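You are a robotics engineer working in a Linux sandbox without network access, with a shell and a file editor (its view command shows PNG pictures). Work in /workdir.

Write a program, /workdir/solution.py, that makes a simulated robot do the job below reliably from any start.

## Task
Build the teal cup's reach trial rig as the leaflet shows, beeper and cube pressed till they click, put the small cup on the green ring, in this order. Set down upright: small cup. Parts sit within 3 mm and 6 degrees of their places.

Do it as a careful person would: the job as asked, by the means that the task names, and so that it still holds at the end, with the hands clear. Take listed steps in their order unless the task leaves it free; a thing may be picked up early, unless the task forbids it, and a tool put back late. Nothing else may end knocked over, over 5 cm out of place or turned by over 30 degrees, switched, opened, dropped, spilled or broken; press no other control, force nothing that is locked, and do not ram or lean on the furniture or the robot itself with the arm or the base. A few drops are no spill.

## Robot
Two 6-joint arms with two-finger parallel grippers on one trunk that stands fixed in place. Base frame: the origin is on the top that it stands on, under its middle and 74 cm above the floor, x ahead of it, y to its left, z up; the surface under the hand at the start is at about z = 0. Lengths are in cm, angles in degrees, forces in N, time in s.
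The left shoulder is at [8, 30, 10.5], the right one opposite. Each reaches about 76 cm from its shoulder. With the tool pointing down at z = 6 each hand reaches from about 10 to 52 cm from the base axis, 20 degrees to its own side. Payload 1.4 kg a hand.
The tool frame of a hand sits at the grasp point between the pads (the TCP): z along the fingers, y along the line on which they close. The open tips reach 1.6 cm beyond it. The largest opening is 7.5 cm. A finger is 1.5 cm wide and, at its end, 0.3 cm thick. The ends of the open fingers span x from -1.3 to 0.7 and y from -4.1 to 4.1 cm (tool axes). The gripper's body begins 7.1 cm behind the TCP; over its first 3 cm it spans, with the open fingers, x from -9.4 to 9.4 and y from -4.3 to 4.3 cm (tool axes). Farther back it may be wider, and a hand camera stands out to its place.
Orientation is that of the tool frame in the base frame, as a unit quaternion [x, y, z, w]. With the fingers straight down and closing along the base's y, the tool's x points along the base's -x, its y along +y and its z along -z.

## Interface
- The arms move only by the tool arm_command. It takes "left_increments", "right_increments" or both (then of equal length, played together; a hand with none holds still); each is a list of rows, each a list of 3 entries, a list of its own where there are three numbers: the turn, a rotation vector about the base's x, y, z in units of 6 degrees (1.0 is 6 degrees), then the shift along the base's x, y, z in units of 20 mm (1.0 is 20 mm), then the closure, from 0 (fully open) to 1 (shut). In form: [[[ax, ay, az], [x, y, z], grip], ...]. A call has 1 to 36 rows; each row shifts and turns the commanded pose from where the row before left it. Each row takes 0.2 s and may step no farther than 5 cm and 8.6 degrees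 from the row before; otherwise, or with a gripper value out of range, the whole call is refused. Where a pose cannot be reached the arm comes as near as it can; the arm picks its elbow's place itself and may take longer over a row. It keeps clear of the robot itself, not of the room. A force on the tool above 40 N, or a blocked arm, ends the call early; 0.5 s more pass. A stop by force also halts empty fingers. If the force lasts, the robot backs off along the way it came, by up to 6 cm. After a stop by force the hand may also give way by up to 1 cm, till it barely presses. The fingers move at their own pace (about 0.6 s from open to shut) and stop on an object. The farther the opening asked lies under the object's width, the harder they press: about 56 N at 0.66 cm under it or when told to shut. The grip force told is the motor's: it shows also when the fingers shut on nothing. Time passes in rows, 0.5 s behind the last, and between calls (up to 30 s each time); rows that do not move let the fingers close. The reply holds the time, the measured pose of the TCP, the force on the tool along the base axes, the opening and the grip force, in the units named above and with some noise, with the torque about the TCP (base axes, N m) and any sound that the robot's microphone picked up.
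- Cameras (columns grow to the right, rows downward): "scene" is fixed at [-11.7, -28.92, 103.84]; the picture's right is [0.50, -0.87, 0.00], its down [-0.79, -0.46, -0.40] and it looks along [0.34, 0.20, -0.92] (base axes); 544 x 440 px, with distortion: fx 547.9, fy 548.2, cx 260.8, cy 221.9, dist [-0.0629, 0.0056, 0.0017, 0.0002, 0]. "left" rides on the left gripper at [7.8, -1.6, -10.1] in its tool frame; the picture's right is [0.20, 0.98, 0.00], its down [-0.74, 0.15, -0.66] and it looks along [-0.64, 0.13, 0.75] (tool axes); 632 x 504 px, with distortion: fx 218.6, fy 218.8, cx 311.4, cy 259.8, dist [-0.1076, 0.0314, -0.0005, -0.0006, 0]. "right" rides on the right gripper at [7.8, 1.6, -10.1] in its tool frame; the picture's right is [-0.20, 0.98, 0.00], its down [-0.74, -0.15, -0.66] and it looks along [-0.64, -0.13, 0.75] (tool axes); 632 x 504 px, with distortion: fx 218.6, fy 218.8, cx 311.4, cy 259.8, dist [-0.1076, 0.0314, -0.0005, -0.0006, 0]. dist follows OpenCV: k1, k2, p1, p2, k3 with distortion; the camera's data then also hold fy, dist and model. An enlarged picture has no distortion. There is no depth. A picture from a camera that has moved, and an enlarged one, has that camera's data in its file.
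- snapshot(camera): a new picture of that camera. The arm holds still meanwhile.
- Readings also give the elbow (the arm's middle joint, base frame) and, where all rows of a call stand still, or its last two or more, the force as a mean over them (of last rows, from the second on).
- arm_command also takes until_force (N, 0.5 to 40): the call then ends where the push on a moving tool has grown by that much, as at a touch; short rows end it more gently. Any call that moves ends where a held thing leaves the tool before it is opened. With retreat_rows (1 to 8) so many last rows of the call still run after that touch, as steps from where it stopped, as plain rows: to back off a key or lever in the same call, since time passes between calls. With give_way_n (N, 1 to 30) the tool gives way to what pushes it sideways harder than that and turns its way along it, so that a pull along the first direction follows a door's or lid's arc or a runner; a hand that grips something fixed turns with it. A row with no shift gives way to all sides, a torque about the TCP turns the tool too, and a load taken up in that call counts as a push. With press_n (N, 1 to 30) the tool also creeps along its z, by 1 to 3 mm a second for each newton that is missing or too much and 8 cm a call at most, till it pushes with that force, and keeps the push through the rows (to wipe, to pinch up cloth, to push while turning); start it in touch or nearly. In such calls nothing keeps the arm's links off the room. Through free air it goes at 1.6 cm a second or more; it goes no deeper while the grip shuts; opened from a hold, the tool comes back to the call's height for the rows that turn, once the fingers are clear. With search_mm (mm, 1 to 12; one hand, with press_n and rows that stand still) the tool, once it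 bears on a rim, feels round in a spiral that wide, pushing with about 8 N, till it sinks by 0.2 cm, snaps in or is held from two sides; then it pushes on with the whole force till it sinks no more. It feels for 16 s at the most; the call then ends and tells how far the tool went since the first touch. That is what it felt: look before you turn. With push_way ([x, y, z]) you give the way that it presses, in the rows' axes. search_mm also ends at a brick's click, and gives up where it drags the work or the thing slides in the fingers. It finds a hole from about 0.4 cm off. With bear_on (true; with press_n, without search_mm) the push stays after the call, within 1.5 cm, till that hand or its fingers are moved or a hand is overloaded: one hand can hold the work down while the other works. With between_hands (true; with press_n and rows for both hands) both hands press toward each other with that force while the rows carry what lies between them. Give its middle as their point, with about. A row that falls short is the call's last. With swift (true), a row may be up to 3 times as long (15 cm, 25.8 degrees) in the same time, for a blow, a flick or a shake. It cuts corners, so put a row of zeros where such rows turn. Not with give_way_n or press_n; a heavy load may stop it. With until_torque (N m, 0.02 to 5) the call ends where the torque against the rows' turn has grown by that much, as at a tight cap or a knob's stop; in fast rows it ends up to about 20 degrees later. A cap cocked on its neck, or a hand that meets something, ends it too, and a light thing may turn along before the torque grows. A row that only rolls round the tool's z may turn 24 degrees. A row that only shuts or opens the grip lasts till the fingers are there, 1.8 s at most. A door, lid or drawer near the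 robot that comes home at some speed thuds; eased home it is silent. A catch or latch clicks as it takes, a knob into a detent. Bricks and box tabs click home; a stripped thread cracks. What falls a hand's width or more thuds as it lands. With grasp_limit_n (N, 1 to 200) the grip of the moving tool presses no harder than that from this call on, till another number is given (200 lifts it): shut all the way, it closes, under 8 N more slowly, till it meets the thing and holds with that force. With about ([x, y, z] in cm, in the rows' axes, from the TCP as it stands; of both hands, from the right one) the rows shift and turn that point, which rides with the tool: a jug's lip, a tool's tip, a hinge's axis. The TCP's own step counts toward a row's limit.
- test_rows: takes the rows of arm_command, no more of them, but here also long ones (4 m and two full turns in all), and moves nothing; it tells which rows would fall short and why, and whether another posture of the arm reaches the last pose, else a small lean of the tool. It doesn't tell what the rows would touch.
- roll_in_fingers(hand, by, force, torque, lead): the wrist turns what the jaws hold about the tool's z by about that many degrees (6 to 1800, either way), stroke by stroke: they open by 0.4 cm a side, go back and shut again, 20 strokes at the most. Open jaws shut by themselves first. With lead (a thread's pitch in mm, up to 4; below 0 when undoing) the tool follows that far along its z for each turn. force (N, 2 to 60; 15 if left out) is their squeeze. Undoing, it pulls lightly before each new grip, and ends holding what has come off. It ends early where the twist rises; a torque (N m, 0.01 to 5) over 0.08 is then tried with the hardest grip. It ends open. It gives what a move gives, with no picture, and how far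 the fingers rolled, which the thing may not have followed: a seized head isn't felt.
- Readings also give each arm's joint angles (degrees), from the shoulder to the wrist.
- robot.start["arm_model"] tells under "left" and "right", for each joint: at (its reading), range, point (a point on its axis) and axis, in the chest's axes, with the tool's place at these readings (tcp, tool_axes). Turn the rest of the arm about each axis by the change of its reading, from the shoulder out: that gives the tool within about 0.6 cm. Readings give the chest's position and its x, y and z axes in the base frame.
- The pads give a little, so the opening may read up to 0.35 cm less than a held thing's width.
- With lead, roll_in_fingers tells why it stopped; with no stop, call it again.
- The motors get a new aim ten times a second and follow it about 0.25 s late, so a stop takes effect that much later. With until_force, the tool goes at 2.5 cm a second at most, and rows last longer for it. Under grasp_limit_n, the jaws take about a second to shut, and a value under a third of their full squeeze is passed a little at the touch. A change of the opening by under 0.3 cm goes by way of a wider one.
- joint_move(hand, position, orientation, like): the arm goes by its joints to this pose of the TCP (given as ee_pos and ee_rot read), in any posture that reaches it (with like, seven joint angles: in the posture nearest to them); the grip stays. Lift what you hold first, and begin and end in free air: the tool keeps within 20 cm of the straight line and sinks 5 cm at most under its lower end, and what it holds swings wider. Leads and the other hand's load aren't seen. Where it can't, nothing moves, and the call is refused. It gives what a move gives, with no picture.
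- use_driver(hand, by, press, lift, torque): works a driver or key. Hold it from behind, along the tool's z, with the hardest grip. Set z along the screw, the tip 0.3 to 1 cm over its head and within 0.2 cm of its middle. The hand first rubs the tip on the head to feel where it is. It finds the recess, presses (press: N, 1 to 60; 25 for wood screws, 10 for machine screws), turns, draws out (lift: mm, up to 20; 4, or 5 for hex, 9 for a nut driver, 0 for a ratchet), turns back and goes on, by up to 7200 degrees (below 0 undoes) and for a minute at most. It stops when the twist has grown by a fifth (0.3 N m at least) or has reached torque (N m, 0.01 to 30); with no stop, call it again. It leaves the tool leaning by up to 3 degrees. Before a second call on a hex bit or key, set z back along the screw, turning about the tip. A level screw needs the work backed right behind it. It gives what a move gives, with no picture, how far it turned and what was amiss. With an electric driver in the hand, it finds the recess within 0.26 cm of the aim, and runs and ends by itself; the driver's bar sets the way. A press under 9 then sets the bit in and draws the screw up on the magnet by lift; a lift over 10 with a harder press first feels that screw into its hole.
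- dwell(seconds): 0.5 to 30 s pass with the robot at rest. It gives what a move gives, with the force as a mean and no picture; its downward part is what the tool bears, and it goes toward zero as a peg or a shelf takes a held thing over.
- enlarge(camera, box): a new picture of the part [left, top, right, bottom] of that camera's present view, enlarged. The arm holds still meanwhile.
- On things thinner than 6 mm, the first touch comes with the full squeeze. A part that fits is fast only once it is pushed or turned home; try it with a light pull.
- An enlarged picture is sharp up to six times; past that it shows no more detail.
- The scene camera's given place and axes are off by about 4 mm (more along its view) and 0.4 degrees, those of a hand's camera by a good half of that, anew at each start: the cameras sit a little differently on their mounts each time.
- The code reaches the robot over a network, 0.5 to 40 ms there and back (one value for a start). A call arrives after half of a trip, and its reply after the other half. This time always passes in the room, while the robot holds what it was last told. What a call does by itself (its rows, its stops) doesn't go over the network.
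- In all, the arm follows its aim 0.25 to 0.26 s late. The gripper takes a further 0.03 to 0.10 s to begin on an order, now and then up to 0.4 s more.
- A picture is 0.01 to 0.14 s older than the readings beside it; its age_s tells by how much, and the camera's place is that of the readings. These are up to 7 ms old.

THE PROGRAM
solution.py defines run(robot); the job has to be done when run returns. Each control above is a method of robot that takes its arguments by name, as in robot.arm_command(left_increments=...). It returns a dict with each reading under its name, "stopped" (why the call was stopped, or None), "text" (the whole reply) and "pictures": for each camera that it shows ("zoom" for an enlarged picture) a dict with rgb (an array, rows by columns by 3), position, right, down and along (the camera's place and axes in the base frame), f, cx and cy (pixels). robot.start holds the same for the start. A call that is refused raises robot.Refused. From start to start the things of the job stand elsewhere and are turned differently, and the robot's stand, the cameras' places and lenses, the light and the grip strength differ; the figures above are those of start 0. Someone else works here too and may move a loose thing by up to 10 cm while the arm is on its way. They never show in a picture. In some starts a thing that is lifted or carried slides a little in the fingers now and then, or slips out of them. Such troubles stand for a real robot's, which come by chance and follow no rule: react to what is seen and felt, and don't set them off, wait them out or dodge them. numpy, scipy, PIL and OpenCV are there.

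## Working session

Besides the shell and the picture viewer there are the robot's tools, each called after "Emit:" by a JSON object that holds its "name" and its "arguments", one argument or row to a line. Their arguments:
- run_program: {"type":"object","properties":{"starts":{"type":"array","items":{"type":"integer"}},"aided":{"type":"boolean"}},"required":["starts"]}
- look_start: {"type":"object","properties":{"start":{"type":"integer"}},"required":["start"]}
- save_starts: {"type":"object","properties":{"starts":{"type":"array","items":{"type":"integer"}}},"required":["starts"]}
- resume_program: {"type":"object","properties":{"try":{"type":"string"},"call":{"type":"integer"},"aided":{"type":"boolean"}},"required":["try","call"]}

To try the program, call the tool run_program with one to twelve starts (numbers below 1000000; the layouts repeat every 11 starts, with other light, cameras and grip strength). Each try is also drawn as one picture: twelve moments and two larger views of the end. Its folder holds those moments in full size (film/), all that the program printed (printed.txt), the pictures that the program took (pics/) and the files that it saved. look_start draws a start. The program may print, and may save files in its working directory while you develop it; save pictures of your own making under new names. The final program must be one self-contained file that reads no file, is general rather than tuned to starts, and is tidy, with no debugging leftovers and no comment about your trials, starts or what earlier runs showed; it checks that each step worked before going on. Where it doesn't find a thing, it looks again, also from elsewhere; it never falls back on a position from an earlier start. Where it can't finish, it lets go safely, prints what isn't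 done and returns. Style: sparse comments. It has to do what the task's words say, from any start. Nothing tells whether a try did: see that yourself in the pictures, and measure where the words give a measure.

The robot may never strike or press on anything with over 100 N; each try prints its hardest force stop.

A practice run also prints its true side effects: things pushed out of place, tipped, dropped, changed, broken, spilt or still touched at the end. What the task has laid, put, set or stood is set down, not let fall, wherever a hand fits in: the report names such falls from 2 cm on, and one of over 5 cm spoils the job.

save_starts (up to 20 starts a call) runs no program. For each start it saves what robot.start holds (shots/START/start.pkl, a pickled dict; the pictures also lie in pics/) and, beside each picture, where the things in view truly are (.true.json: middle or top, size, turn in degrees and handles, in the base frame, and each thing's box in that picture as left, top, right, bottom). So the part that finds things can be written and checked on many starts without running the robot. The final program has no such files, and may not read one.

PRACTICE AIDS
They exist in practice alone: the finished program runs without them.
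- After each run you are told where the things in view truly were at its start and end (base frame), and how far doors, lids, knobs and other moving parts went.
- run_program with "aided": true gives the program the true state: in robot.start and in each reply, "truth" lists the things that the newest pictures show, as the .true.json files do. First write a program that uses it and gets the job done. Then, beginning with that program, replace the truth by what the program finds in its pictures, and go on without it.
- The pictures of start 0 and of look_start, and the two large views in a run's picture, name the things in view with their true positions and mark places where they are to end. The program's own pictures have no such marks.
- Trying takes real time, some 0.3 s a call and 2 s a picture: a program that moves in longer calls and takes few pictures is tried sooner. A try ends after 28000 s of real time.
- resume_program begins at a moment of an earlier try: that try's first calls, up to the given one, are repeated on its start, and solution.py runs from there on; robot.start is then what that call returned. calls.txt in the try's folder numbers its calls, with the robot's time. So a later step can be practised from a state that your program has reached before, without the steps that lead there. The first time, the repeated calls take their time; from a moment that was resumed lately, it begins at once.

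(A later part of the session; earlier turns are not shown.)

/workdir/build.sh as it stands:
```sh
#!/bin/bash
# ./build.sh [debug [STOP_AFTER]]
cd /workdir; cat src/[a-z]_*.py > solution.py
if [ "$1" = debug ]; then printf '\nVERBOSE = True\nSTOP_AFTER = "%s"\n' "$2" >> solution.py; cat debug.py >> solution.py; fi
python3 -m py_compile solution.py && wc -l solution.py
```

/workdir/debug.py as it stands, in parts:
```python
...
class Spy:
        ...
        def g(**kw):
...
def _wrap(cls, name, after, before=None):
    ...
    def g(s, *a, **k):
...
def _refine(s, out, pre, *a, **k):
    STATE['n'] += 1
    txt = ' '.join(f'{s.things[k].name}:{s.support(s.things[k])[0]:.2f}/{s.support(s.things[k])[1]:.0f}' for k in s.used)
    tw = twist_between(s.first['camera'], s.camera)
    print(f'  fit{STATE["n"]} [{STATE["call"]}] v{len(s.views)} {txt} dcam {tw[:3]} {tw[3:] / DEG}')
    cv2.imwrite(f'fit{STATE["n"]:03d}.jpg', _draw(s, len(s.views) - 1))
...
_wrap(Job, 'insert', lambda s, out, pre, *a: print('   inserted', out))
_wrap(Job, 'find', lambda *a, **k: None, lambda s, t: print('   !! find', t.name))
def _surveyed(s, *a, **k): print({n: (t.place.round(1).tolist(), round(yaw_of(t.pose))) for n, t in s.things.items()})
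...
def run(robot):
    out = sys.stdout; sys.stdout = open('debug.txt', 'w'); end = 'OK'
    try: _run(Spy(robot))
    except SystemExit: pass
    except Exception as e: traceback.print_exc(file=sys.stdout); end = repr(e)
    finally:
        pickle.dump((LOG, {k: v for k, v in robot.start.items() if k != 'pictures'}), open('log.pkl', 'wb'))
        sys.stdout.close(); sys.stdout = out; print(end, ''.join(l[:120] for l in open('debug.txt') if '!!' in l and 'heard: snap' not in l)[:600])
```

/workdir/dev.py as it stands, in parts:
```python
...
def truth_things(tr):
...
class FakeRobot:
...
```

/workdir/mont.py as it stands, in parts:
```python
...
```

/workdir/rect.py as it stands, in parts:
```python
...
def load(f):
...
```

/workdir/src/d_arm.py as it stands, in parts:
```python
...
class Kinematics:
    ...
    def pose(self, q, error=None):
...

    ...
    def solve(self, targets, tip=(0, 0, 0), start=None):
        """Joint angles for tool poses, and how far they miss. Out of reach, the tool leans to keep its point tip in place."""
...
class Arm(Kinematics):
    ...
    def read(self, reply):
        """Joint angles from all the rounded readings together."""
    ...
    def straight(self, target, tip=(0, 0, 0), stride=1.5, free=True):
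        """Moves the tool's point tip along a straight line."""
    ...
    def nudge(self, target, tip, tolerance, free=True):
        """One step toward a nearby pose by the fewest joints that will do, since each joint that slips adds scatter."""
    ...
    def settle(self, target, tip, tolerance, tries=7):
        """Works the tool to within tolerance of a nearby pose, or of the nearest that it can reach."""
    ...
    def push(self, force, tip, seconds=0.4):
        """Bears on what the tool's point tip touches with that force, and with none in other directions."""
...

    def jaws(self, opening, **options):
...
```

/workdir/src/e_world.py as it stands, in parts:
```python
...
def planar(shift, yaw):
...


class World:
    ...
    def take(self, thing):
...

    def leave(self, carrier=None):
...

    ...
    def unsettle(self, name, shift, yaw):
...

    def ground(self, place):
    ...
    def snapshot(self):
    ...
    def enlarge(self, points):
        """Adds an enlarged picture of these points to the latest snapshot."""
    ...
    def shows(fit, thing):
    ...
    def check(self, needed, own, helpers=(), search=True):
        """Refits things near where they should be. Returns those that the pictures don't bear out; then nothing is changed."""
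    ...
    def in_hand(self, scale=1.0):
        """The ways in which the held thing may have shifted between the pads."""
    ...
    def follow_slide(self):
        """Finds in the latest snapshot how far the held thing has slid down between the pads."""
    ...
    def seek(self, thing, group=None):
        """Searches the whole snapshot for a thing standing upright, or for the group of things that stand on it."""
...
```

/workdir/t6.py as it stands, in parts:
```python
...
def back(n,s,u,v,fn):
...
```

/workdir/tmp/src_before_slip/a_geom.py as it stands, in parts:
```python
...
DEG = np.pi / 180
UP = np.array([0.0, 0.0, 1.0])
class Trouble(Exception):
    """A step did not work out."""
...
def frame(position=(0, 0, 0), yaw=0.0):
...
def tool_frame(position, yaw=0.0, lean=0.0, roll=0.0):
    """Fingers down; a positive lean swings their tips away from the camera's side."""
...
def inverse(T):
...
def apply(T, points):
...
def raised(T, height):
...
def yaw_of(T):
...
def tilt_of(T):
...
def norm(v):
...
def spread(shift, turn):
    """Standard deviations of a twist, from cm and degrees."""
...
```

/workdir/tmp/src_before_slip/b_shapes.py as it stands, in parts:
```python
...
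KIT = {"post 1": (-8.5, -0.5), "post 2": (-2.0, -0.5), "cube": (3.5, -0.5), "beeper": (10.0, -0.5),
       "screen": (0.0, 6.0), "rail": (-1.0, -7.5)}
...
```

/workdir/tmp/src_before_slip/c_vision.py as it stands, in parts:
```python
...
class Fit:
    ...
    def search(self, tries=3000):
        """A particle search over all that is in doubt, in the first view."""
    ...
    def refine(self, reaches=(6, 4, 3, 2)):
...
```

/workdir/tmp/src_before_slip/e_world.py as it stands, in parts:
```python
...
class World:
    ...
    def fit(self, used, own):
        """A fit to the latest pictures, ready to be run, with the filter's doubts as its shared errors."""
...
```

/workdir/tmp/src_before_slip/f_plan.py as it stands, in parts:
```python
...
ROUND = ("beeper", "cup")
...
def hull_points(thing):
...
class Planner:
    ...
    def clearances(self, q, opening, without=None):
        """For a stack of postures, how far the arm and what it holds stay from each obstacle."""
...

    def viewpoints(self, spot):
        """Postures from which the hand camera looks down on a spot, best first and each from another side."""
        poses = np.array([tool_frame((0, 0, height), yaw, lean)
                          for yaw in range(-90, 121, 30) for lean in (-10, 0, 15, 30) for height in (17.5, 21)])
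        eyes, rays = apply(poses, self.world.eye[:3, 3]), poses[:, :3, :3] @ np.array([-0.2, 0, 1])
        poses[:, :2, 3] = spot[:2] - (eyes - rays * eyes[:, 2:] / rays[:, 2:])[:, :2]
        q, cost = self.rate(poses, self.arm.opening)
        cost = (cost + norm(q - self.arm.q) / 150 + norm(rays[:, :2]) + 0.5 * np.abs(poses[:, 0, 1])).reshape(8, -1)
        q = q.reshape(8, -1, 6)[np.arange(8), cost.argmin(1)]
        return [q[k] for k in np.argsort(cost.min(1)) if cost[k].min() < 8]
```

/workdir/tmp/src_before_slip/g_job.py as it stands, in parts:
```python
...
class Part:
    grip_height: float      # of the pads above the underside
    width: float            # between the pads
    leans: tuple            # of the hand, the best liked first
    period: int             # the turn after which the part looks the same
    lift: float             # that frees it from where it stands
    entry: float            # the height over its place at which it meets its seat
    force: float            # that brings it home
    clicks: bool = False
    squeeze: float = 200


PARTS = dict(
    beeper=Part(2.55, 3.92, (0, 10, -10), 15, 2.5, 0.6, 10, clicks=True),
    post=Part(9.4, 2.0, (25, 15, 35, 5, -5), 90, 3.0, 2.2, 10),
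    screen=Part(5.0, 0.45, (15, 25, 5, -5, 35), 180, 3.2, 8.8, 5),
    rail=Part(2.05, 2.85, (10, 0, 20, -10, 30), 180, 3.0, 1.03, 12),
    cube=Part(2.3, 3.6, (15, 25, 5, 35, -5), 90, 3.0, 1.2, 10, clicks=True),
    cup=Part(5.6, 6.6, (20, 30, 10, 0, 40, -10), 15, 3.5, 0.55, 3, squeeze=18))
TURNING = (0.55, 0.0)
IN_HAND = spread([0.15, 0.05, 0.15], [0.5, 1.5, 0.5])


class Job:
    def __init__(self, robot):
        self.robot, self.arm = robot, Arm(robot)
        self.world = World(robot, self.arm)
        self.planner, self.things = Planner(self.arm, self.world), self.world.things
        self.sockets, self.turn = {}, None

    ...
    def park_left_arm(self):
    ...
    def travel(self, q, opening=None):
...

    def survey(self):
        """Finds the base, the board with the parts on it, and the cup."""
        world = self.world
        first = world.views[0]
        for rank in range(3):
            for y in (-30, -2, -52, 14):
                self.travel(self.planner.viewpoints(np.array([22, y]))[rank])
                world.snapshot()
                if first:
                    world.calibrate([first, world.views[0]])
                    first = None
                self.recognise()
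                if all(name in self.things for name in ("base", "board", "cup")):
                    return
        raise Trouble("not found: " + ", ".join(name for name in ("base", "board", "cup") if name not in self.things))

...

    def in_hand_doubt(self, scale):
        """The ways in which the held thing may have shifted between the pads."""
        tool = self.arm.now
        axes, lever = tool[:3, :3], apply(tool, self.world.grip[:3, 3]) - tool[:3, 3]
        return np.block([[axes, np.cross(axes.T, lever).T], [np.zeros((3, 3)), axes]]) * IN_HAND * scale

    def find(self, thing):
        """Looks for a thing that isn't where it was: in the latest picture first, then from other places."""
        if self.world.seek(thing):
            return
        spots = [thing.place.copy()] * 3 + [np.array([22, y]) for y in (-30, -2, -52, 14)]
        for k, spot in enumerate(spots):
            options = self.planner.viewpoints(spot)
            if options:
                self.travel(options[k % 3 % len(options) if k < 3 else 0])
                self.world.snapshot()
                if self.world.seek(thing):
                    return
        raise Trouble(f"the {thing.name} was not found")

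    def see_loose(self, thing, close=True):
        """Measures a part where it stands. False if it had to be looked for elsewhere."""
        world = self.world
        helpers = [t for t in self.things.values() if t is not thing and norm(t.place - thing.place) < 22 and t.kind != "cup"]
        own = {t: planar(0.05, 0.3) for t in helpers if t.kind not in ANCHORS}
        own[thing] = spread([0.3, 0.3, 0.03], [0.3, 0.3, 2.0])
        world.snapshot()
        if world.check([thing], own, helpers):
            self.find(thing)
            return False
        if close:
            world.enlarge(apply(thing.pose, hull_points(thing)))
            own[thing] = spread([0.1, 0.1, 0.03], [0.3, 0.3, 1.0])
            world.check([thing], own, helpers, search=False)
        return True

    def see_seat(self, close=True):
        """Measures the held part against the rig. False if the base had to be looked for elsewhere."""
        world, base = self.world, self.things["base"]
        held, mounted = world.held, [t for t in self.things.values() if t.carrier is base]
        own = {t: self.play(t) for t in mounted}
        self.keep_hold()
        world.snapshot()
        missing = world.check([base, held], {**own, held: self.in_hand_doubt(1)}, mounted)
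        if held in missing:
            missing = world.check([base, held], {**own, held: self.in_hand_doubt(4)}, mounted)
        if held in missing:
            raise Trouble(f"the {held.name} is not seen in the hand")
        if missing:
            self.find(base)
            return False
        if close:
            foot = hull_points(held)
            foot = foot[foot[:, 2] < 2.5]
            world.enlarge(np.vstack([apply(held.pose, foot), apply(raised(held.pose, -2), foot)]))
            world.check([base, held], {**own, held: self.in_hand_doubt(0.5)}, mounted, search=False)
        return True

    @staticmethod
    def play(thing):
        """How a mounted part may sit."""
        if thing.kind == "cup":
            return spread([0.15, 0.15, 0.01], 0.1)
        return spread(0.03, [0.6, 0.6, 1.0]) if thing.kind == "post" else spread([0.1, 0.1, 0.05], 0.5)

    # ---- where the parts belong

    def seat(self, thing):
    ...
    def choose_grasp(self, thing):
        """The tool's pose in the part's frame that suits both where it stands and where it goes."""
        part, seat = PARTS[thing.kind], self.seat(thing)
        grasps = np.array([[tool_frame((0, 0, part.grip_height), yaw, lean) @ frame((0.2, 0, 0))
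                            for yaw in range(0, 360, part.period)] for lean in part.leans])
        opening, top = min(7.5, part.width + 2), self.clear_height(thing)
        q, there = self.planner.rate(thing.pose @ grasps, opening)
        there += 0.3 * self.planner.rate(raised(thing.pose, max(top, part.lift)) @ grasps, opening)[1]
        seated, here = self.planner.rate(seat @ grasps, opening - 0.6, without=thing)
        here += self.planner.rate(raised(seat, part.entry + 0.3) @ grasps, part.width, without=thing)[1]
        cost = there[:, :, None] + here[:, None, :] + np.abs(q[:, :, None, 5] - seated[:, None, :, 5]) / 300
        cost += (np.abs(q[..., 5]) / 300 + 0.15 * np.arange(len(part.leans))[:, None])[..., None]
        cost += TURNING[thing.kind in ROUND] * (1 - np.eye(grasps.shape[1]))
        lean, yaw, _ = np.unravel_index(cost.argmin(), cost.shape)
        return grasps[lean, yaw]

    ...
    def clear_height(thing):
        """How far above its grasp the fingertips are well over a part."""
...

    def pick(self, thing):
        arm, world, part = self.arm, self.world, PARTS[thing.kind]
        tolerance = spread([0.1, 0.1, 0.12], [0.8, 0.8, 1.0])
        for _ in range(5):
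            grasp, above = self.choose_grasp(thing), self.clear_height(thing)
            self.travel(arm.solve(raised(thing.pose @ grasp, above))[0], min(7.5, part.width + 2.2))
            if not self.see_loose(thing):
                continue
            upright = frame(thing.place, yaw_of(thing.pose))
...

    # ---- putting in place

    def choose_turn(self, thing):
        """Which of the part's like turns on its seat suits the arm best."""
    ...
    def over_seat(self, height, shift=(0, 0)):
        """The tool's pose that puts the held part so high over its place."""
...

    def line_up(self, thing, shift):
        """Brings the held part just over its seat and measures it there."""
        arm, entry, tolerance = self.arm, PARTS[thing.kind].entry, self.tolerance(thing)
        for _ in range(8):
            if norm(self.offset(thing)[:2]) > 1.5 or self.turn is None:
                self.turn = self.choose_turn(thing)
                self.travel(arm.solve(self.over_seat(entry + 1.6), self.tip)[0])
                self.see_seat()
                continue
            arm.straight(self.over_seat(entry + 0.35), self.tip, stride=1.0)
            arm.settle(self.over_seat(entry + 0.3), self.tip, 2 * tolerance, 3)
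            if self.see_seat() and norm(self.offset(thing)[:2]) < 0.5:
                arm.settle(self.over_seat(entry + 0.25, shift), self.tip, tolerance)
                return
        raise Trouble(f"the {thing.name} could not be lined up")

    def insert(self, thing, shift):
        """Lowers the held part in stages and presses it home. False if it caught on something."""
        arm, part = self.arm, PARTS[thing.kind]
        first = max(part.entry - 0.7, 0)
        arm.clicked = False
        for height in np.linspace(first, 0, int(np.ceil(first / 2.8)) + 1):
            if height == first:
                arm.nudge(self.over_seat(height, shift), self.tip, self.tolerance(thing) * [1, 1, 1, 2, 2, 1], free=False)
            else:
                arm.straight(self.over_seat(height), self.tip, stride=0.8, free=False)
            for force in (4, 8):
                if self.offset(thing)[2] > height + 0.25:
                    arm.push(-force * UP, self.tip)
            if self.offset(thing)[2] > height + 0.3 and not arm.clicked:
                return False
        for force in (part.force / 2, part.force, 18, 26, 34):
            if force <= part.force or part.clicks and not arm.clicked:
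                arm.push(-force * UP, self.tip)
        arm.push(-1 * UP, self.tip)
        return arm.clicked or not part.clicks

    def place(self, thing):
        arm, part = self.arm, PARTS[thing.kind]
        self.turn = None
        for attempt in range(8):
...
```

```bash
cd /workdir; python3 - <<'E'
p='src/g_job.py'; s=open(p).read()
def sub(a,b,new):
    global s
    i=s.index(a); j=s.index(b,i) if b else len(s)
    s=s[:i]+new+s[j:]
s=s.replace('''TURNING = (0.55, 0.0)
IN_HAND = spread([0.15, 0.05, 0.15], [0.5, 1.5, 0.5])
''','''TURNING = 0.55              # the cost of mounting a part turned against the way it lies in the kit
''')
s=s.replace("TURNING[thing.kind in ROUND]","TURNING * (thing.kind not in ROUND)")
s=s.replace("self.sockets, self.turn = {}, None","self.sockets, self.turn, self.origin, self.done = {}, None, None, []")
sub('    def in_hand_doubt','    def find','')
sub('    def see_seat','    @staticmethod\n    def play','''    def see_held(self):
        """Measures the part in the hand, which may have slid."""
        world, held = self.world, self.world.held
        self.keep_hold()
        world.snapshot()
        world.follow_slide()
        return any(not world.check([held], {held: world.in_hand(scale)}) for scale in (1, 4))

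    def see_seat(self):
        """Measures the held part against the rig. False if the base had to be looked for elsewhere."""
        world, base, held = self.world, self.things["base"], self.world.held
        if not self.see_held():
            raise Trouble(f"the {held.name} is not seen in the hand")
        own = {t: self.play(t) for t in self.mounted}
        if world.check([base], {**own, held: world.in_hand(0.5)}, [held, *self.mounted]):
            self.find(base)
            return False
        foot = hull_points(held)
        foot = foot[foot[:, 2] < 2.5]
        world.enlarge(np.vstack([apply(held.pose, foot), apply(raised(held.pose, -2), foot)]))
        world.check([base, held], {**own, held: world.in_hand(0.6)}, self.mounted, search=False)
        return True

    @property
    def mounted(self):
        return [thing for thing in self.things.values() if thing.carrier is self.things["base"]]

''')
s=s.replace("def see_loose(self, thing, close=True):","def see_loose(self, thing):")
s=s.replace('''        if close:
            world.enlarge(apply(thing.pose, hull_points(thing)))
            own[thing] = spread([0.1, 0.1, 0.03], [0.3, 0.3, 1.0])
            world.check([thing], own, helpers, search=False)
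''','''        world.enlarge(apply(thing.pose, hull_points(thing)))
        own[thing] = spread([0.1, 0.1, 0.03], [0.3, 0.3, 1.0])
        world.check([thing], own, helpers, search=False)
''')
sub('    def pick(self','    # ---- putting','''    def close_in(self, thing):
        """Brings the open fingers round a part. False if it wasn't where it had been seen."""
        arm, world = self.arm, self.world
        tolerance = spread([0.1, 0.1, 0.12], [0.8, 0.8, 1.0])
        grasp, above = self.choose_grasp(thing), self.clear_height(thing)
        self.travel(arm.solve(raised(thing.pose @ grasp, above))[0], min(7.5, PARTS[thing.kind].width + 2.2))
        if not self.see_loose(thing):
            return False
        target = frame(thing.place, yaw_of(thing.pose)) @ grasp
        arm.straight(raised(target, above - 1.4))
        arm.settle(raised(target, above - 1.4), (0, 0, 0), 2 * tolerance, 3)
        arm.straight(target)
        world.snapshot()
        if world.check([thing], {thing: planar(0.15, 1.0)}, [self.things["board"]]):
            arm.straight(raised(arm.now, above))
            return False
        arm.settle(frame(thing.place, yaw_of(thing.pose)) @ grasp, (0, 0, 0), tolerance, 4)
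        return True

    def pick(self, thing):
        arm, world, part = self.arm, self.world, PARTS[thing.kind]
        for _ in range(6):
            arm.clicked = False
            if not self.close_in(thing):
                continue
            self.origin = thing.pose, thing.carrier
            lift = max(part.lift, part.entry + 1.5) if thing in self.mounted else part.lift
            world.take(thing)
            arm.jaws(0, grasp_limit_n=part.squeeze)
            if self.is_held():
                world.grip[1, 3] = 0
                arm.straight(raised(arm.now, lift), stride=1.0)
                self.see_held()
                rise = thing.place[2] - self.origin[0][2, 3]
                # A slender part that is already out of its holder is safer kept than put back.
                if rise > lift - 1.0 or thing.kind in ("post", "screen") and rise > 1.5:
                    return
                arm.straight(raised(arm.now, -rise), stride=1.0, free=False)
            self.release(self.origin[1])
        raise Trouble(f"the {thing.name} could not be picked up")

    def is_held(self):
        width = PARTS[self.world.held.kind].width
        return abs(self.arm.opening - width) < min(0.45, width / 2)

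    def keep_hold(self):
        if not self.is_held():
            raise Trouble(f"the {self.world.held.name} has left the fingers")

    def release(self, carrier):
        thing = self.world.held
        self.world.leave(carrier)
        self.arm.jaws(min(7.5, max(self.arm.opening, PARTS[thing.kind].width) + 1.4))
        self.arm.straight(raised(self.arm.now, self.clear_height(thing)), stride=1.0)

''')
sub('    def line_up',None,'''    def line_up(self, thing, shift):
        """Brings the held part just over its seat and measures it there."""
        arm, entry, tolerance = self.arm, PARTS[thing.kind].entry, self.tolerance(thing)
        for _ in range(8):
            if arm.clicked:
                return
            if norm(self.offset(thing)[:2]) > 1.5 or self.turn is None:
                self.turn = self.choose_turn(thing)
                self.travel(arm.solve(self.over_seat(entry + 2.0), self.tip)[0])
                self.see_seat()
                continue
            arm.straight(self.over_seat(entry + 0.35), self.tip, stride=1.0)
            arm.settle(self.over_seat(entry + 0.3), self.tip, 2 * tolerance, 3)
            if self.see_seat() and norm(self.offset(thing)[:2]) < 0.5 and self.offset(thing)[2] > entry - 0.1:
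                arm.settle(self.over_seat(entry + 0.25, shift), self.tip, tolerance)
                return
        raise Trouble(f"the {thing.name} could not be lined up")

    def insert(self, thing, shift):
        """Lowers the held part in stages and presses it home, unless it catches on something."""
        arm, part = self.arm, PARTS[thing.kind]
        first = max(part.entry - 0.7, 0)
        for height in np.linspace(first, 0, int(np.ceil(first / 2.8)) + 1):
            if arm.clicked:
                break
            if height == first:
                arm.nudge(self.over_seat(height, shift), self.tip, self.tolerance(thing) * [1, 1, 1, 2, 2, 1], free=False)
            else:
                arm.straight(self.over_seat(height), self.tip, stride=0.8, free=False)
            for force in (4, 8):
                if self.offset(thing)[2] > height + 0.25:
                    arm.push(-force * UP, self.tip)
            if self.offset(thing)[2] > height + 0.3 and not arm.clicked:
                break
        if arm.clicked or self.offset(thing)[2] < 0.3:
            for force in (part.force / 2, part.force, 18, 26, 34):
                if force <= part.force or part.clicks and not arm.clicked:
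                    arm.push(-force * UP, self.tip)
        arm.push(-1 * UP, self.tip)
        return arm.clicked if part.clicks else self.see_seat() and self.is_home(thing)

    def set_down(self, thing):
        """Lowers a part that has no seat to guide it until it just touches, and centres it there."""
        arm = self.arm
        arm.straight(self.over_seat(0.2), self.tip, stride=0.8)
        for attempt in range(5):
            arm.settle(self.over_seat(0.15), self.tip, self.tolerance(thing))
            if not self.see_seat():
                return False
            if self.is_home(thing, 0.11 + 0.02 * attempt):
                return True
        return False

    def place(self, thing):
        arm, part = self.arm, PARTS[thing.kind]
        self.turn = None
        for attempt in range(8):
            shift = 0.08 * (attempt > 1) * np.array([np.cos(2.4 * attempt), np.sin(2.4 * attempt)])
            self.line_up(thing, shift)
            if self.insert(thing, shift) if part.force else self.set_down(thing):
                return self.release(self.things["base"])
            self.keep_hold()
            arm.straight(raised(arm.now, max(0, part.entry + 0.5 - self.offset(thing)[2])), stride=1.0, free=False)
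        raise Trouble(f"the {thing.name} did not go into its place")

    def is_home(self, thing, slack=0.3):
        if norm(self.offset(thing)[:2]) > slack or tilt_of(thing.pose) > 5:
            return False
        foot = hull_points(thing)
        return apply(inverse(self.seat(thing)) @ thing.pose, foot[foot[:, 2] == thing.low[2]])[:, 2].max() < 0.4

    def see_mounted(self, thing):
        """Measures a part that has been let go of in its place, from other sides too if need be."""
        world, base = self.world, self.things["base"]
        offset = self.offset(thing)
        thing.pose = self.seat(thing) @ frame((*offset[:2] * (thing.kind == "cup"), 0)) @ self.turn
        own = {t: self.play(t) for t in self.mounted}
        world.unsettle("base", 0.1, 0.5)
        for rank in range(4):
            if rank:
                self.travel(self.planner.viewpoints(thing.place, thing.place[2])[rank - 1])
            world.snapshot()
            if any(not world.check([base, thing], {**own, thing: own[thing] * scale}, self.mounted) for scale in (1, 4)):
                return self.is_home(thing, 0.25)
            if not world.shows(world.fit([base], {}).search().refine(), base):
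                world.seek(base)
        return False

    def recover(self):
        """Gets the hand into free air. A part that has left it is taken to stand right below."""
        thing = self.world.held
        if thing and self.arm.clicked:
            return self.release(self.things["base"])
        if thing and not self.is_held():
            self.world.leave()
            self.arm.jaws(min(7.5, PARTS[thing.kind].width + 1.4))
            thing.pose = frame((*thing.place[:2], self.world.ground(thing.place)), yaw_of(thing.pose))
        self.arm.straight(raised(self.arm.now, 3), free=False)

    def mount(self, thing):
        self.arm.clicked = False
        for _ in range(5):
            try:
                if not self.world.held and not self.arm.clicked:
                    self.pick(thing)
                if self.world.held:
                    self.place(thing)
                if self.see_mounted(thing):
                    return
            except Trouble as trouble:
                print(f"{trouble}; trying again")
                self.recover()
        raise Trouble(f"the {thing.name} could not be put in its place")

    # ---- the whole job

    def assign_sockets(self):
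        """The post nearer to the base goes first, into the socket that lies farther from the board."""
        base, board = self.things["base"], self.things["board"]
        posts = sorted(("post 1", "post 2"), key=lambda name: norm(self.things[name].place - base.place))
        far = -np.sign(apply(inverse(base.pose), board.place)[0])
        self.sockets = {posts[0]: far, posts[1]: -far}

    def build(self):
        self.park_left_arm()
        self.survey()
        self.assign_sockets()
        for name in ("beeper", *self.sockets, "screen", "rail", "cube", "cup"):
            self.mount(self.things[name])
            self.done.append(name)

    def withdraw(self):
        """Puts back whatever is still held, and takes the hand away from the rig."""
        arm, world = self.arm, self.world
        if world.held:
            target = self.origin[0] @ inverse(world.grip)
            self.travel(arm.solve(raised(target, PARTS[world.held.kind].lift), self.tip)[0])
            arm.settle(raised(target, PARTS[world.held.kind].lift), self.tip, self.tolerance(world.held))
            arm.straight(target, self.tip, stride=0.8, free=False)
            self.release(self.origin[1])
        self.travel(self.planner.viewpoints(self.things["base"].place, 6)[0])


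def run(robot):
    job = Job(robot)
    for stage in (job.build, job.withdraw):
        try:
            stage()
        except (Trouble, robot.Refused) as trouble:
            print(f"Stopped: {trouble}.")
    left = [name for name in (*KIT, "cup") if name not in job.done]
    print("Not in place: " + ", ".join(left) if left else "The rig is built and the cup is on its ring.")
''')
s=s.replace("3.5, 0.55, 3, squeeze=18)","3.5, 0.55, 0, squeeze=18)")
s=s.replace("force: float            # that brings it home","force: float            # that brings it home; none if it is just set down")
open(p,'w').write(s)

p='src/f_plan.py'; s=open(p).read()
s=s.replace('''    def viewpoints(self, spot):
        """Postures from which the hand camera looks down on a spot, best first and each from another side."""
        poses = np.array([tool_frame((0, 0, height), yaw, lean)
                          for yaw in range(-90, 121, 30) for lean in (-10, 0, 15, 30) for height in (17.5, 21)])
        eyes, rays = apply(poses, self.world.eye[:3, 3]), poses[:, :3, :3] @ np.array([-0.2, 0, 1])
''','''    def viewpoints(self, spot, level=0.0):
        """Postures from which the hand camera looks down on a spot, best first and each from another side."""
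        poses = np.array([tool_frame((0, 0, height + level / 2), yaw, lean)
                          for yaw in range(-90, 121, 30) for lean in (-10, 0, 15, 30, 45) for height in (17.5, 21)])
        eyes, rays = apply(poses, self.world.eye[:3, 3]) - level * UP, poses[:, :3, :3] @ np.array([-0.2, 0, 1])
''')
s=s.replace("return [q[k] for k in np.argsort(cost.min(1)) if cost[k].min() < 8]","return q[np.argsort(cost.min(1))]")
open(p,'w').write(s)
p='src/g_job.py'; s=open(p).read()
sub('    def find(self','    def see_loose','''    def find(self, thing):
        """Looks for a thing that isn't where it was: in the latest picture first, then from other places."""
        looks = [(thing.place.copy(), rank) for rank in range(3)] + [(spot, 0) for spot in SURVEY]
        while not self.world.seek(thing):
            if not looks:
                raise Trouble(f"the {thing.name} was not found")
            self.look_at(*looks.pop(0))

''')
s=s.replace('''            for y in (-30, -2, -52, 14):
                self.travel(self.planner.viewpoints(np.array([22, y]))[rank])
                world.snapshot()
''','''            for spot in SURVEY:
                self.look_at(spot, rank)
''')
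s=s.replace('''    def survey(self):''','''    def look_at(self, spot, rank):
        self.travel(self.planner.viewpoints(spot)[rank])
        self.world.snapshot()

    def survey(self):''')
s=s.replace('''TURNING = 0.55 ''','''SURVEY = np.array([[22, y, 0] for y in (-30, -2, -52, 14)], float)
TURNING = 0.55 ''')
s=s.replace('''            if rank:
                self.travel(self.planner.viewpoints(thing.place, thing.place[2])[rank - 1])
            world.snapshot()
''','''            self.look_at(thing.place, rank - 1) if rank else world.snapshot()
''')
s=s.replace("self.planner.viewpoints(self.things[\"base\"].place, 6)[0]","self.planner.viewpoints(self.things[\"base\"].place + 8 * UP)[0]")
open(p,'w').write(s)
p='src/f_plan.py'; s=open(p).read()
s=s.replace("def viewpoints(self, spot, level=0.0):","def viewpoints(self, spot):").replace("height + level / 2","height + spot[2] / 2").replace("- level * UP","- spot[2] * UP")
open(p,'w').write(s)
E
sed -n '/def see_mounted/,/def recover/p' src/g_job.py
```

```text
    def see_mounted(self, thing):
        """Measures a part that has been let go of in its place, from other sides too if need be."""
        world, base = self.world, self.things["base"]
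        offset = self.offset(thing)
        thing.pose = self.seat(thing) @ frame((*offset[:2] * (thing.kind == "cup"), 0)) @ self.turn
        own = {t: self.play(t) for t in self.mounted}
        world.unsettle("base", 0.1, 0.5)
        for rank in range(4):
            self.look_at(thing.place, rank - 1) if rank else world.snapshot()
            if any(not world.check([base, thing], {**own, thing: own[thing] * scale}, self.mounted) for scale in (1, 4)):
                return self.is_home(thing, 0.25)
            if not world.shows(world.fit([base], {}).search().refine(), base):
                world.seek(base)
        return False

    def recover(self):
```

```bash
cd /workdir; python3 - <<'E'
p='src/g_job.py'; s=open(p).read()
def sub(a,b,new):
    global s
    i=s.index(a); j=s.index(b,i) if b else len(s)
    s=s[:i]+new+s[j:]
sub('    def see_mounted','    # ---- the whole job','''    def is_near(self, thing):
        offset = self.offset(thing)
        return self.turn is not None and norm(offset[:2]) < 1.2 and offset[2] < PARTS[thing.kind].entry + 3.5

    def has_clicked(self, thing):
        self.arm.clicked &= PARTS[thing.kind].clicks and self.is_near(thing)
        return self.arm.clicked

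    def see_mounted(self, thing):
        """Measures a part that has been let go of in its place, from other sides too if need be."""
        world, base = self.world, self.things["base"]
        offset = self.offset(thing)
        thing.pose = self.seat(thing) @ frame((*offset[:2] * (thing.kind == "cup"), 0)) @ self.turn
        own = {t: self.play(t) for t in self.mounted}
        world.unsettle("base", 0.1, 0.5)
        world.snapshot()
        for rank in range(3):
            if any(not world.check([base, thing], {**own, thing: own[thing] * scale}, self.mounted) for scale in (1, 4)):
                return self.is_home(thing, 0.25)
            self.look_at(thing.place, rank)
            if world.check([base], {}):
                world.seek(base)
        return False

    def recover(self, thing):
        """Gets the hand into free air. A part that has left it is looked for right below."""
        if self.world.held and (self.has_clicked(thing) or not self.is_held()):
            near = self.is_near(thing)
            self.release(self.things["base"] if near else None)
            if not near:
                thing.pose = frame((*thing.place[:2], self.world.ground(thing.place)), yaw_of(thing.pose))
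        else:
            self.arm.straight(raised(self.arm.now, 3), free=False)

    def mount(self, thing):
        self.turn = None
        for _ in range(5):
            try:
                if not self.world.held:
                    self.pick(thing)
                self.place(thing)
            except Trouble as trouble:
                print(f"{trouble}; trying again")
                self.recover(thing)
            if thing in self.mounted:
                clicked, seen = self.has_clicked(thing), self.see_mounted(thing)
                if clicked if PARTS[thing.kind].clicks else seen:
                    return
        raise Trouble(f"the {thing.name} could not be put in its place")

''')
s=s.replace('''            if arm.clicked:
                return
''','''            if self.has_clicked(thing):
                return
''')
s=s.replace('''            if arm.clicked:
                break
''','''            if self.has_clicked(thing):
                break
''')
s=s.replace("        return arm.clicked if part.clicks else","        return self.has_clicked(thing) if part.clicks else")
open(p,'w').write(s)

p='debug.py'; s=open(p).read()
s=s.replace("""_wrap(Job, 'find',""","""_wrap(Job, 'set_down', lambda s, out, pre, *a: print('   inserted', out))
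_wrap(Job, 'recover', lambda *a, **k: None, lambda s, t: print('   !! recover', t.name, STATE['call']))
_wrap(Job, 'look_at', lambda *a, **k: None, lambda s, *a: print('   !! look_at', STATE['call']) if s.sockets else None)
def _slide(s, out, pre):
    STATE['quiet'] = False; d = norm(s.grip[:3, 3] - pre[:3, 3])
    if d > 0.1: print('   !! SCAN', STATE['call'], s.held.name, round(d, 1))
_wrap(World, 'follow_slide', _slide, lambda s: (STATE.update(quiet=True), s.grip)[1])
_wrap(Job, 'find',""")
s=s.replace("""    STATE['n'] += 1
""","""    if STATE.get('quiet'): return
    STATE['n'] += 1
""")
s=s.replace("if '!!' in l and 'heard: snap' not in l)[:600])","if ('!!' in l or 'trying again' in l or l.startswith(('Stopped', 'Not in'))) and 'heard: snap' not in l)[:700])")
open(p,'w').write(s)
E
cat > t29.py <<'E'
from dev import *
for n in range(11):
    st=pickle.load(open(f'shots/{n}/start.pkl','rb')); tr=[]
    for cam in ('scene','left','right'):
        J=json.load(open(f'shots/{n}/pics/000_{cam}.true.json')); J=J if isinstance(J,list) else J['things']
        for t in J:
            if 'centre' in t and not any(u['name']==t['name'] and u['centre']==t['centre'] for u in tr): tr.append(t)
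    job=Job(FakeRobot(st)); job.things.update(truth_things(tr)); out=[]
    if 'board' not in job.things or 'cup' not in job.things or 'base' not in job.things: print(n,list(job.things)); continue
    job.assign_sockets()
    for name in ("beeper", *job.sockets, "screen", "rail", "cube", "cup"):
        thing=job.things[name]; part=PARTS[thing.kind]; g=job.choose_grasp(thing)
        q,miss=job.arm.solve(thing.pose@g); a=job.planner.clearances(q[None],min(7.5,part.width+2.2),thing)[0]
        job.arm.q=q; job.world.take(thing); job.turn=job.choose_turn(thing); T=job.over_seat(0); job.world.held=None
        q2,m2=job.arm.solve(T,job.tip); b=job.planner.clearances(q2[None],min(7.5,part.width+1.4),thing)[0]
        q3,m3=job.arm.solve(raised(T,part.entry+.3),job.tip)
        out.append(f'{name[:2]} l{-np.arcsin(g[2,0])/DEG:.0f} {a.min():.1f}/{b.min():.1f}'+(f'!{max(miss,m2,m3):.1f}' if max(miss,m2,m3)>.1 else ''))
        thing.pose=job.seat(thing)@job.turn; thing.carrier=job.things['base']
    print(n,' | '.join(out))
E
OMP_NUM_THREADS=1 python3 t29.py
```

```text
0 be l-0 0.9/0.5 | po l25 2.9/5.5 | po l25 4.0/3.4 | sc l15 3.2/1.3 | ra l10 0.4/2.1 | cu l15 0.6/1.1 | cu l40 4.0/1.8
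1 be l-0 0.9/0.5 | po l35 2.2/5.6 | po l35 3.9/1.1 | sc l25 1.2/1.7 | ra l10 0.4/2.1 | cu l15 0.6/1.1 | cu l-0 4.0/0.9
2 be l-0 0.9/0.5 | po l25 2.8/5.5 | po l35 3.8/1.1 | sc l25 2.9/1.7 | ra l10 0.4/2.1 | cu l15 0.6/1.1 | cu l-0 3.4/0.9
3 be l-0 0.9/0.5 | po l25 2.1/5.5 | po l25 4.7/5.5 | sc l15 3.2/1.3 | ra l-0 0.4/2.1 | cu l15 0.6/1.1 | cu l40 4.0/1.8
4 be l-0 0.9/0.5 | po l25 2.8/5.5 | po l35 3.9/1.1 | sc l25 3.2/1.7 | ra l10 0.4/2.1 | cu l15 0.6/1.1 | cu l10 3.9/1.0
5 be l-0 0.9/0.5 | po l25 2.1/5.5 | po l25 3.8/3.4 | sc l15 3.1/1.3 | ra l-0 0.4/2.1 | cu l15 0.6/1.1 | cu l40 4.0/1.4
6 be l-0 0.9/0.5 | po l25 2.9/5.5 | po l25 3.9/3.4 | sc l15 3.2/1.3 | ra l10 0.4/2.1 | cu l15 0.6/1.1 | cu l10 3.9/1.0
7 be l-0 0.9/0.5 | po l25 2.1/5.5 | po l25 4.8/5.5 | sc l15 2.5/1.3 | ra l-0 0.4/2.1 | cu l15 0.6/1.1 | cu l40 4.0/1.8
8 be l-0 0.9/0.5 | po l25 2.2/5.5 | po l25 4.0/3.4 | sc l15 3.2/1.3 | ra l-0 0.4/2.1 | cu l15 0.6/1.1 | cu l40 4.0/1.3
9 be l-0 0.9/0.5 | po l25 2.1/5.5 | po l25 1.5/5.5 | sc l15 3.2/1.3 | ra l-0 0.4/2.1 | cu l15 0.6/1.1 | cu l40 4.0/1.8
10 be l-0 0.9/0.5 | po l25 2.8/5.5 | po l35 4.0/1.1 | sc l25 3.2/1.7 | ra l10 0.4/2.1 | cu l15 0.6/1.1 | cu l10 2.8/1.0
```

```bash
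cd /workdir; ./build.sh debug none
```

```text
1600 solution.py
```

Emit:
{"name": "run_program", "arguments": {
  "starts": [25,31,41,100],
  "aided": true
}}

```text
start 25: the program ran to its end; ended at 401 s after 222 calls; force stops 0; side effects: none; picture: runs/017_start25/film.png
truly, at the start (base frame, cm): trial base middle [22.6, -44.6, 1.8], turned -107.0 degrees; slotted post middle [21.5, -2.6, 6.3], turned -90.0 degrees; slotted post middle [21.5, -9.1, 6.3], turned -90.0 degrees; orange screen middle [27.9, -11.1, 4.6], turned -90.0 degrees; top rail middle [14.4, -10.1, 2.3], turned -90.0 degrees; marker cube middle [21.4, -14.6, 2.6], turned -90.0 degrees; blue beeper middle [21.4, -21.1, 2.0], turned -90.0 degrees; small cup middle [25.6, -67.4, 4.1], turned -95.0 degrees; foam windscreen middle [42.0, -31.7, 3.7], turned -26.0 degrees; microphone middle [47.5, -34.4, 2.8], turned -26.0 degrees; microphone mute button middle [50.6, -36.0, 4.3], slid to -0.0 (shut 0.0, open 0.2); cereal bowl middle [52.0, 27.0, 3.4], turned -90.0 degrees; blue wooden block middle [28.0, 20.0, 2.0], turned -93.0 degrees; green wooden block middle [22.0, 30.0, 2.0], turned -59.0 degrees; yellow corn tub middle [23.0, 42.0, 2.8], turned -60.0 degrees; yellow wooden block middle [33.0, 9.0, 2.0], turned -76.0 degrees
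truly, at the end (base frame, cm): trial base middle [22.6, -44.6, 1.8], turned -107.0 degrees; slotted post middle [30.2, -38.5, 6.9], turned -107.0 degrees; slotted post middle [25.5, -53.9, 6.9], turned -107.0 degrees; orange screen middle [27.8, -46.1, 7.4], turned 73.0 degrees; top rail middle [27.8, -46.2, 12.9], turned -107.0 degrees; marker cube middle [27.8, -46.2, 15.0], turned 73.0 degrees; blue beeper middle [22.5, -38.3, 2.6], turned -151.0 degrees; small cup middle [19.2, -47.7, 5.5], turned -81.0 degrees; green ring top [19.0, -47.7, 1.4], turned -107.0 degrees; yellow corn tub middle [23.0, 42.0, 2.8], turned -60.0 degrees; grey tray middle [47.0, 53.0, 1.8], turned 0.0 degrees; green wooden block middle [22.0, 30.0, 2.0], turned -59.0 degrees; cereal bowl middle [52.0, 27.0, 3.4], turned -90.0 degrees; blue wooden block middle [28.0, 20.0, 2.0], turned -93.0 degrees; foam windscreen middle [42.0, -31.7, 3.7], turned -26.0 degrees; red tomato tub middle [41.3, -59.5, 4.1], turned 25.0 degrees
truly, parts that move: microphone mute button slides from 0 (shut) to 2 (open) mm: -0 at the start, -0 to -0 on the way, -0 at the end
OK    !! SCAN 191 cup 0.3

start 31: the program ran to its end; ended at 436 s after 248 calls; force stops 0; side effects: none; picture: runs/017_start31/film.png
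truly, at the start (base frame, cm): trial base middle [24.5, -39.9, 1.8], turned -84.0 degrees; slotted post middle [17.6, -1.1, 6.3], turned -91.0 degrees; slotted post middle [17.6, -7.6, 6.3], turned -91.0 degrees; orange screen middle [24.0, -9.6, 4.6], turned -91.0 degrees; top rail middle [10.6, -8.5, 2.3], turned -91.0 degrees; marker cube middle [17.5, -13.1, 2.6], turned -91.0 degrees; blue beeper middle [17.4, -19.6, 2.0], turned -91.0 degrees; small cup middle [26.8, -61.4, 4.1], turned -115.0 degrees; green ring top [22.4, -44.1, 1.4], turned -84.0 degrees; foam windscreen middle [42.0, -31.7, 3.7], turned -26.0 degrees; microphone middle [47.5, -34.4, 2.8], turned -26.0 degrees; microphone mute button middle [50.6, -36.0, 4.3], slid to -0.0 (shut 0.0, open 0.2); cereal bowl middle [52.0, 27.0, 3.4], turned -90.0 degrees; blue wooden block middle [28.0, 20.0, 2.0], turned -93.0 degrees; green wooden block middle [22.0, 30.0, 2.0], turned -59.0 degrees; yellow corn tub middle [23.0, 42.0, 2.8], turned -60.0 degrees
truly, at the end (base frame, cm): trial base middle [24.5, -39.9, 1.8], turned -84.0 degrees; slotted post middle [29.1, -31.4, 6.9], turned -84.0 degrees; slotted post middle [30.8, -47.3, 6.9], turned -84.0 degrees; orange screen middle [30.0, -39.3, 7.4], turned 96.0 degrees; top rail middle [29.9, -39.3, 12.9], turned -84.0 degrees; marker cube middle [29.9, -39.3, 15.0], turned 96.0 degrees; blue beeper middle [21.9, -34.1, 2.6], turned -140.0 degrees; small cup middle [22.5, -44.1, 5.5], turned -67.0 degrees; green ring top [22.4, -44.1, 1.4], turned -84.0 degrees; cereal bowl middle [52.0, 27.0, 3.4], turned -90.0 degrees; blue wooden block middle [28.0, 20.0, 2.0], turned -93.0 degrees; green wooden block middle [22.0, 30.0, 2.0], turned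 -59.0 degrees; yellow corn tub middle [23.0, 42.0, 2.8], turned -60.0 degrees; yellow wooden block middle [33.0, 9.0, 2.0], turned -76.0 degrees; red wooden block middle [23.0, 12.0, 2.0], turned -110.0 degrees; grey tray middle [47.0, 53.0, 1.8], turned 0.0 degrees
truly, parts that move: microphone mute button slides from 0 (shut) to 2 (open) mm: -0 at the start, -0 to -0 on the way, -0 at the end
OK    !! MOVED 4 blue beeper [ 17.4 -19.6   2. ] -> [ 20.2 -18.4   2. ] -90.0 0
   !! find beeper
   !! MOVED 9 orange screen [24.  -9.6  4.6] -> [23.9 -9.1  4.6] -91.0 1
   !! SCAN 46 post 2 0.3
   !! SCAN 94 post 1 0.3
   !! SCAN 137 screen 0.3
   !! SCAN 199 cube 0.6
   !! SCAN 233 cup 0.3
   !! SCAN 235 cup 0.3

start 41: the program ran to its end; ended at 374 s after 146 calls; force stops 0; side effects: none; picture: runs/017_start41/film.png
truly, at the start (base frame, cm): trial base middle [23.4, -36.0, 1.8], turned -92.0 degrees; slotted post middle [22.3, 5.3, 6.3], turned -102.0 degrees; slotted post middle [21.0, -1.1, 6.3], turned -102.0 degrees; orange screen middle [27.0, -4.4, 4.6], turned -102.0 degrees; top rail middle [14.0, -0.7, 2.3], turned -102.0 degrees; marker cube middle [19.9, -6.5, 2.6], turned -102.0 degrees; blue beeper middle [18.6, -12.8, 2.0], turned -102.0 degrees; small cup middle [23.9, -56.7, 4.1], turned -82.0 degrees; green ring top [20.8, -39.9, 1.4], turned -92.0 degrees; foam windscreen middle [42.0, -21.7, 3.7], turned -26.0 degrees; microphone middle [47.5, -24.4, 2.8], turned -26.0 degrees; microphone mute button middle [50.6, -26.0, 4.3], slid to -0.0 (shut 0.0, open 0.2); blue wooden block middle [28.0, 30.0, 2.0], turned -93.0 degrees; yellow wooden block middle [33.0, 19.0, 2.0], turned -76.0 degrees; cereal bowl middle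 [52.0, 37.0, 3.4], turned -90.0 degrees; red wooden block middle [23.0, 22.0, 2.0], turned -110.0 degrees
truly, at the end (base frame, cm): trial base middle [23.5, -35.9, 1.8], turned -92.0 degrees; slotted post middle [22.3, 5.3, 6.3], turned -102.0 degrees; slotted post middle [23.9, -44.5, 2.4], turned 26.0 degrees; orange screen middle [27.0, -4.4, 4.6], turned -102.0 degrees; top rail middle [14.0, -0.7, 2.3], turned -102.0 degrees; marker cube middle [19.9, -6.5, 2.6], turned -102.0 degrees; blue beeper middle [21.7, -29.9, 2.6], turned -151.0 degrees; small cup middle [23.9, -56.7, 4.1], turned -82.0 degrees; green ring top [20.8, -39.9, 1.4], turned -92.0 degrees; yellow corn tub middle [23.0, 52.0, 2.8], turned -60.0 degrees; green wooden block middle [22.0, 40.0, 2.0], turned -59.0 degrees; blue wooden block middle [28.0, 30.0, 2.0], turned -93.0 degrees; grey tray middle [47.0, 63.0, 1.8], turned 0.0 degrees; cereal bowl middle [52.0, 37.0, 3.4], turned -90.0 degrees; red wooden block middle [23.0, 22.0, 2.0], turned -110.0 degrees; foam windscreen middle [42.0, -21.7, 3.7], turned -26.0 degrees
truly, parts that move: microphone mute button slides from 0 (shut) to 2 (open) mm: -0 at the start, -0 to -0 on the way, -0 at the end
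OK the post 2 has left the fingers; trying again
   !! recover post 2 40
   !! look_at 43
   !! look_at 45
   !! look_at 47
   !! find post 2
   !! look_at 51
   !! look_at 53
   !! look_at 55
   !! look_at 57
   !! look_at 59
   !! look_at 61
   !! look_at 63
the post 2 was not found; trying again
   !! recover post 2 65
   !! look_at 67
   !! look_at 69
   !! look_at 71
   !! find post 2
   !! look_at 75
   !! look_at 77
   !! look_at 79
   !! look_at 81
   !! look_at 83
   !! look_at 85
   !! look_at 87
the post 2 was not found; trying again
   !! recover post 2 89
   !! look_at 91
   !! look_at 93
   !! look_at 95
   !! find post 2
   !! look_at 99
   !! look_at 101
   !! look_at 103
   !!

start 100: the program ran to its end; ended at 388 s after 223 calls; force stops 0; side effects: none; picture: runs/017_start100/film.png
truly, at the start (base frame, cm): trial base middle [23.2, -21.1, 1.8], turned -74.0 degrees; slotted post middle [29.8, 17.3, 6.3], turned -86.0 degrees; slotted post middle [30.2, 10.8, 6.3], turned -86.0 degrees; orange screen middle [36.9, 9.3, 4.6], turned -86.0 degrees; top rail middle [23.3, 9.3, 2.3], turned -86.0 degrees; marker cube middle [30.6, 5.3, 2.6], turned -86.0 degrees; blue beeper middle [31.1, -1.2, 2.0], turned -86.0 degrees; small cup middle [20.4, -47.5, 4.1], turned -128.0 degrees; green ring top [21.9, -25.7, 1.4], turned -74.0 degrees; yellow wooden block middle [33.0, 29.0, 2.0], turned -76.0 degrees; red tomato tub middle [43.0, -43.1, 4.1], turned -16.0 degrees; blue wooden block middle [28.0, 40.0, 2.0], turned -93.0 degrees; trial rig leaflet middle [53.0, 16.5, 13.3], turned -90.0 degrees; microphone mute button middle [50.6, -16.0, 4.3], slid to -0.0 (shut 0.0, open 0.2); microphone middle [47.5, -14.4,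 2.8], turned -26.0 degrees; red wooden block middle [23.0, 32.0, 2.0], turned -110.0 degrees
truly, at the end (base frame, cm): trial base middle [23.2, -21.1, 1.8], turned -74.0 degrees; slotted post middle [26.3, -11.9, 6.9], turned -74.0 degrees; slotted post middle [30.6, -27.4, 6.9], turned -74.0 degrees; orange screen middle [28.5, -19.8, 7.4], turned -74.0 degrees; top rail middle [28.4, -19.6, 12.9], turned -74.0 degrees; marker cube middle [28.4, -19.6, 15.0], turned -74.0 degrees; blue beeper middle [19.7, -15.9, 2.6], turned -88.0 degrees; small cup middle [21.9, -25.7, 5.5], turned -12.0 degrees; green ring top [21.9, -25.7, 1.4], turned -74.0 degrees; blue wooden block middle [28.0, 40.0, 2.0], turned -93.0 degrees; green wooden block middle [22.0, 50.0, 2.0], turned -59.0 degrees; yellow corn tub middle [23.0, 62.0, 2.8], turned -60.0 degrees; cereal bowl middle [52.0, 47.0, 3.4], turned -90.0 degrees; red wooden block middle [23.0, 32.0, 2.0], turned -110.0 degrees; yellow wooden block middle [33.0, 29.0, 2.0], turned -76.0 degrees; grey tray middle [47.0, 73.0, 1.8], turned 0.0 degrees
truly, parts that move: microphone mute button slides from 0 (shut) to 2 (open) mm: -0 at the start, -0 to -0 on the way, -0 at the end
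OK    !! SCAN 101 screen 0.3
   !! SCAN 182 cube 0.6
   !! SLID cup [ 0.4  -0.03  0.72  0.23 -5.62  0.01]
```

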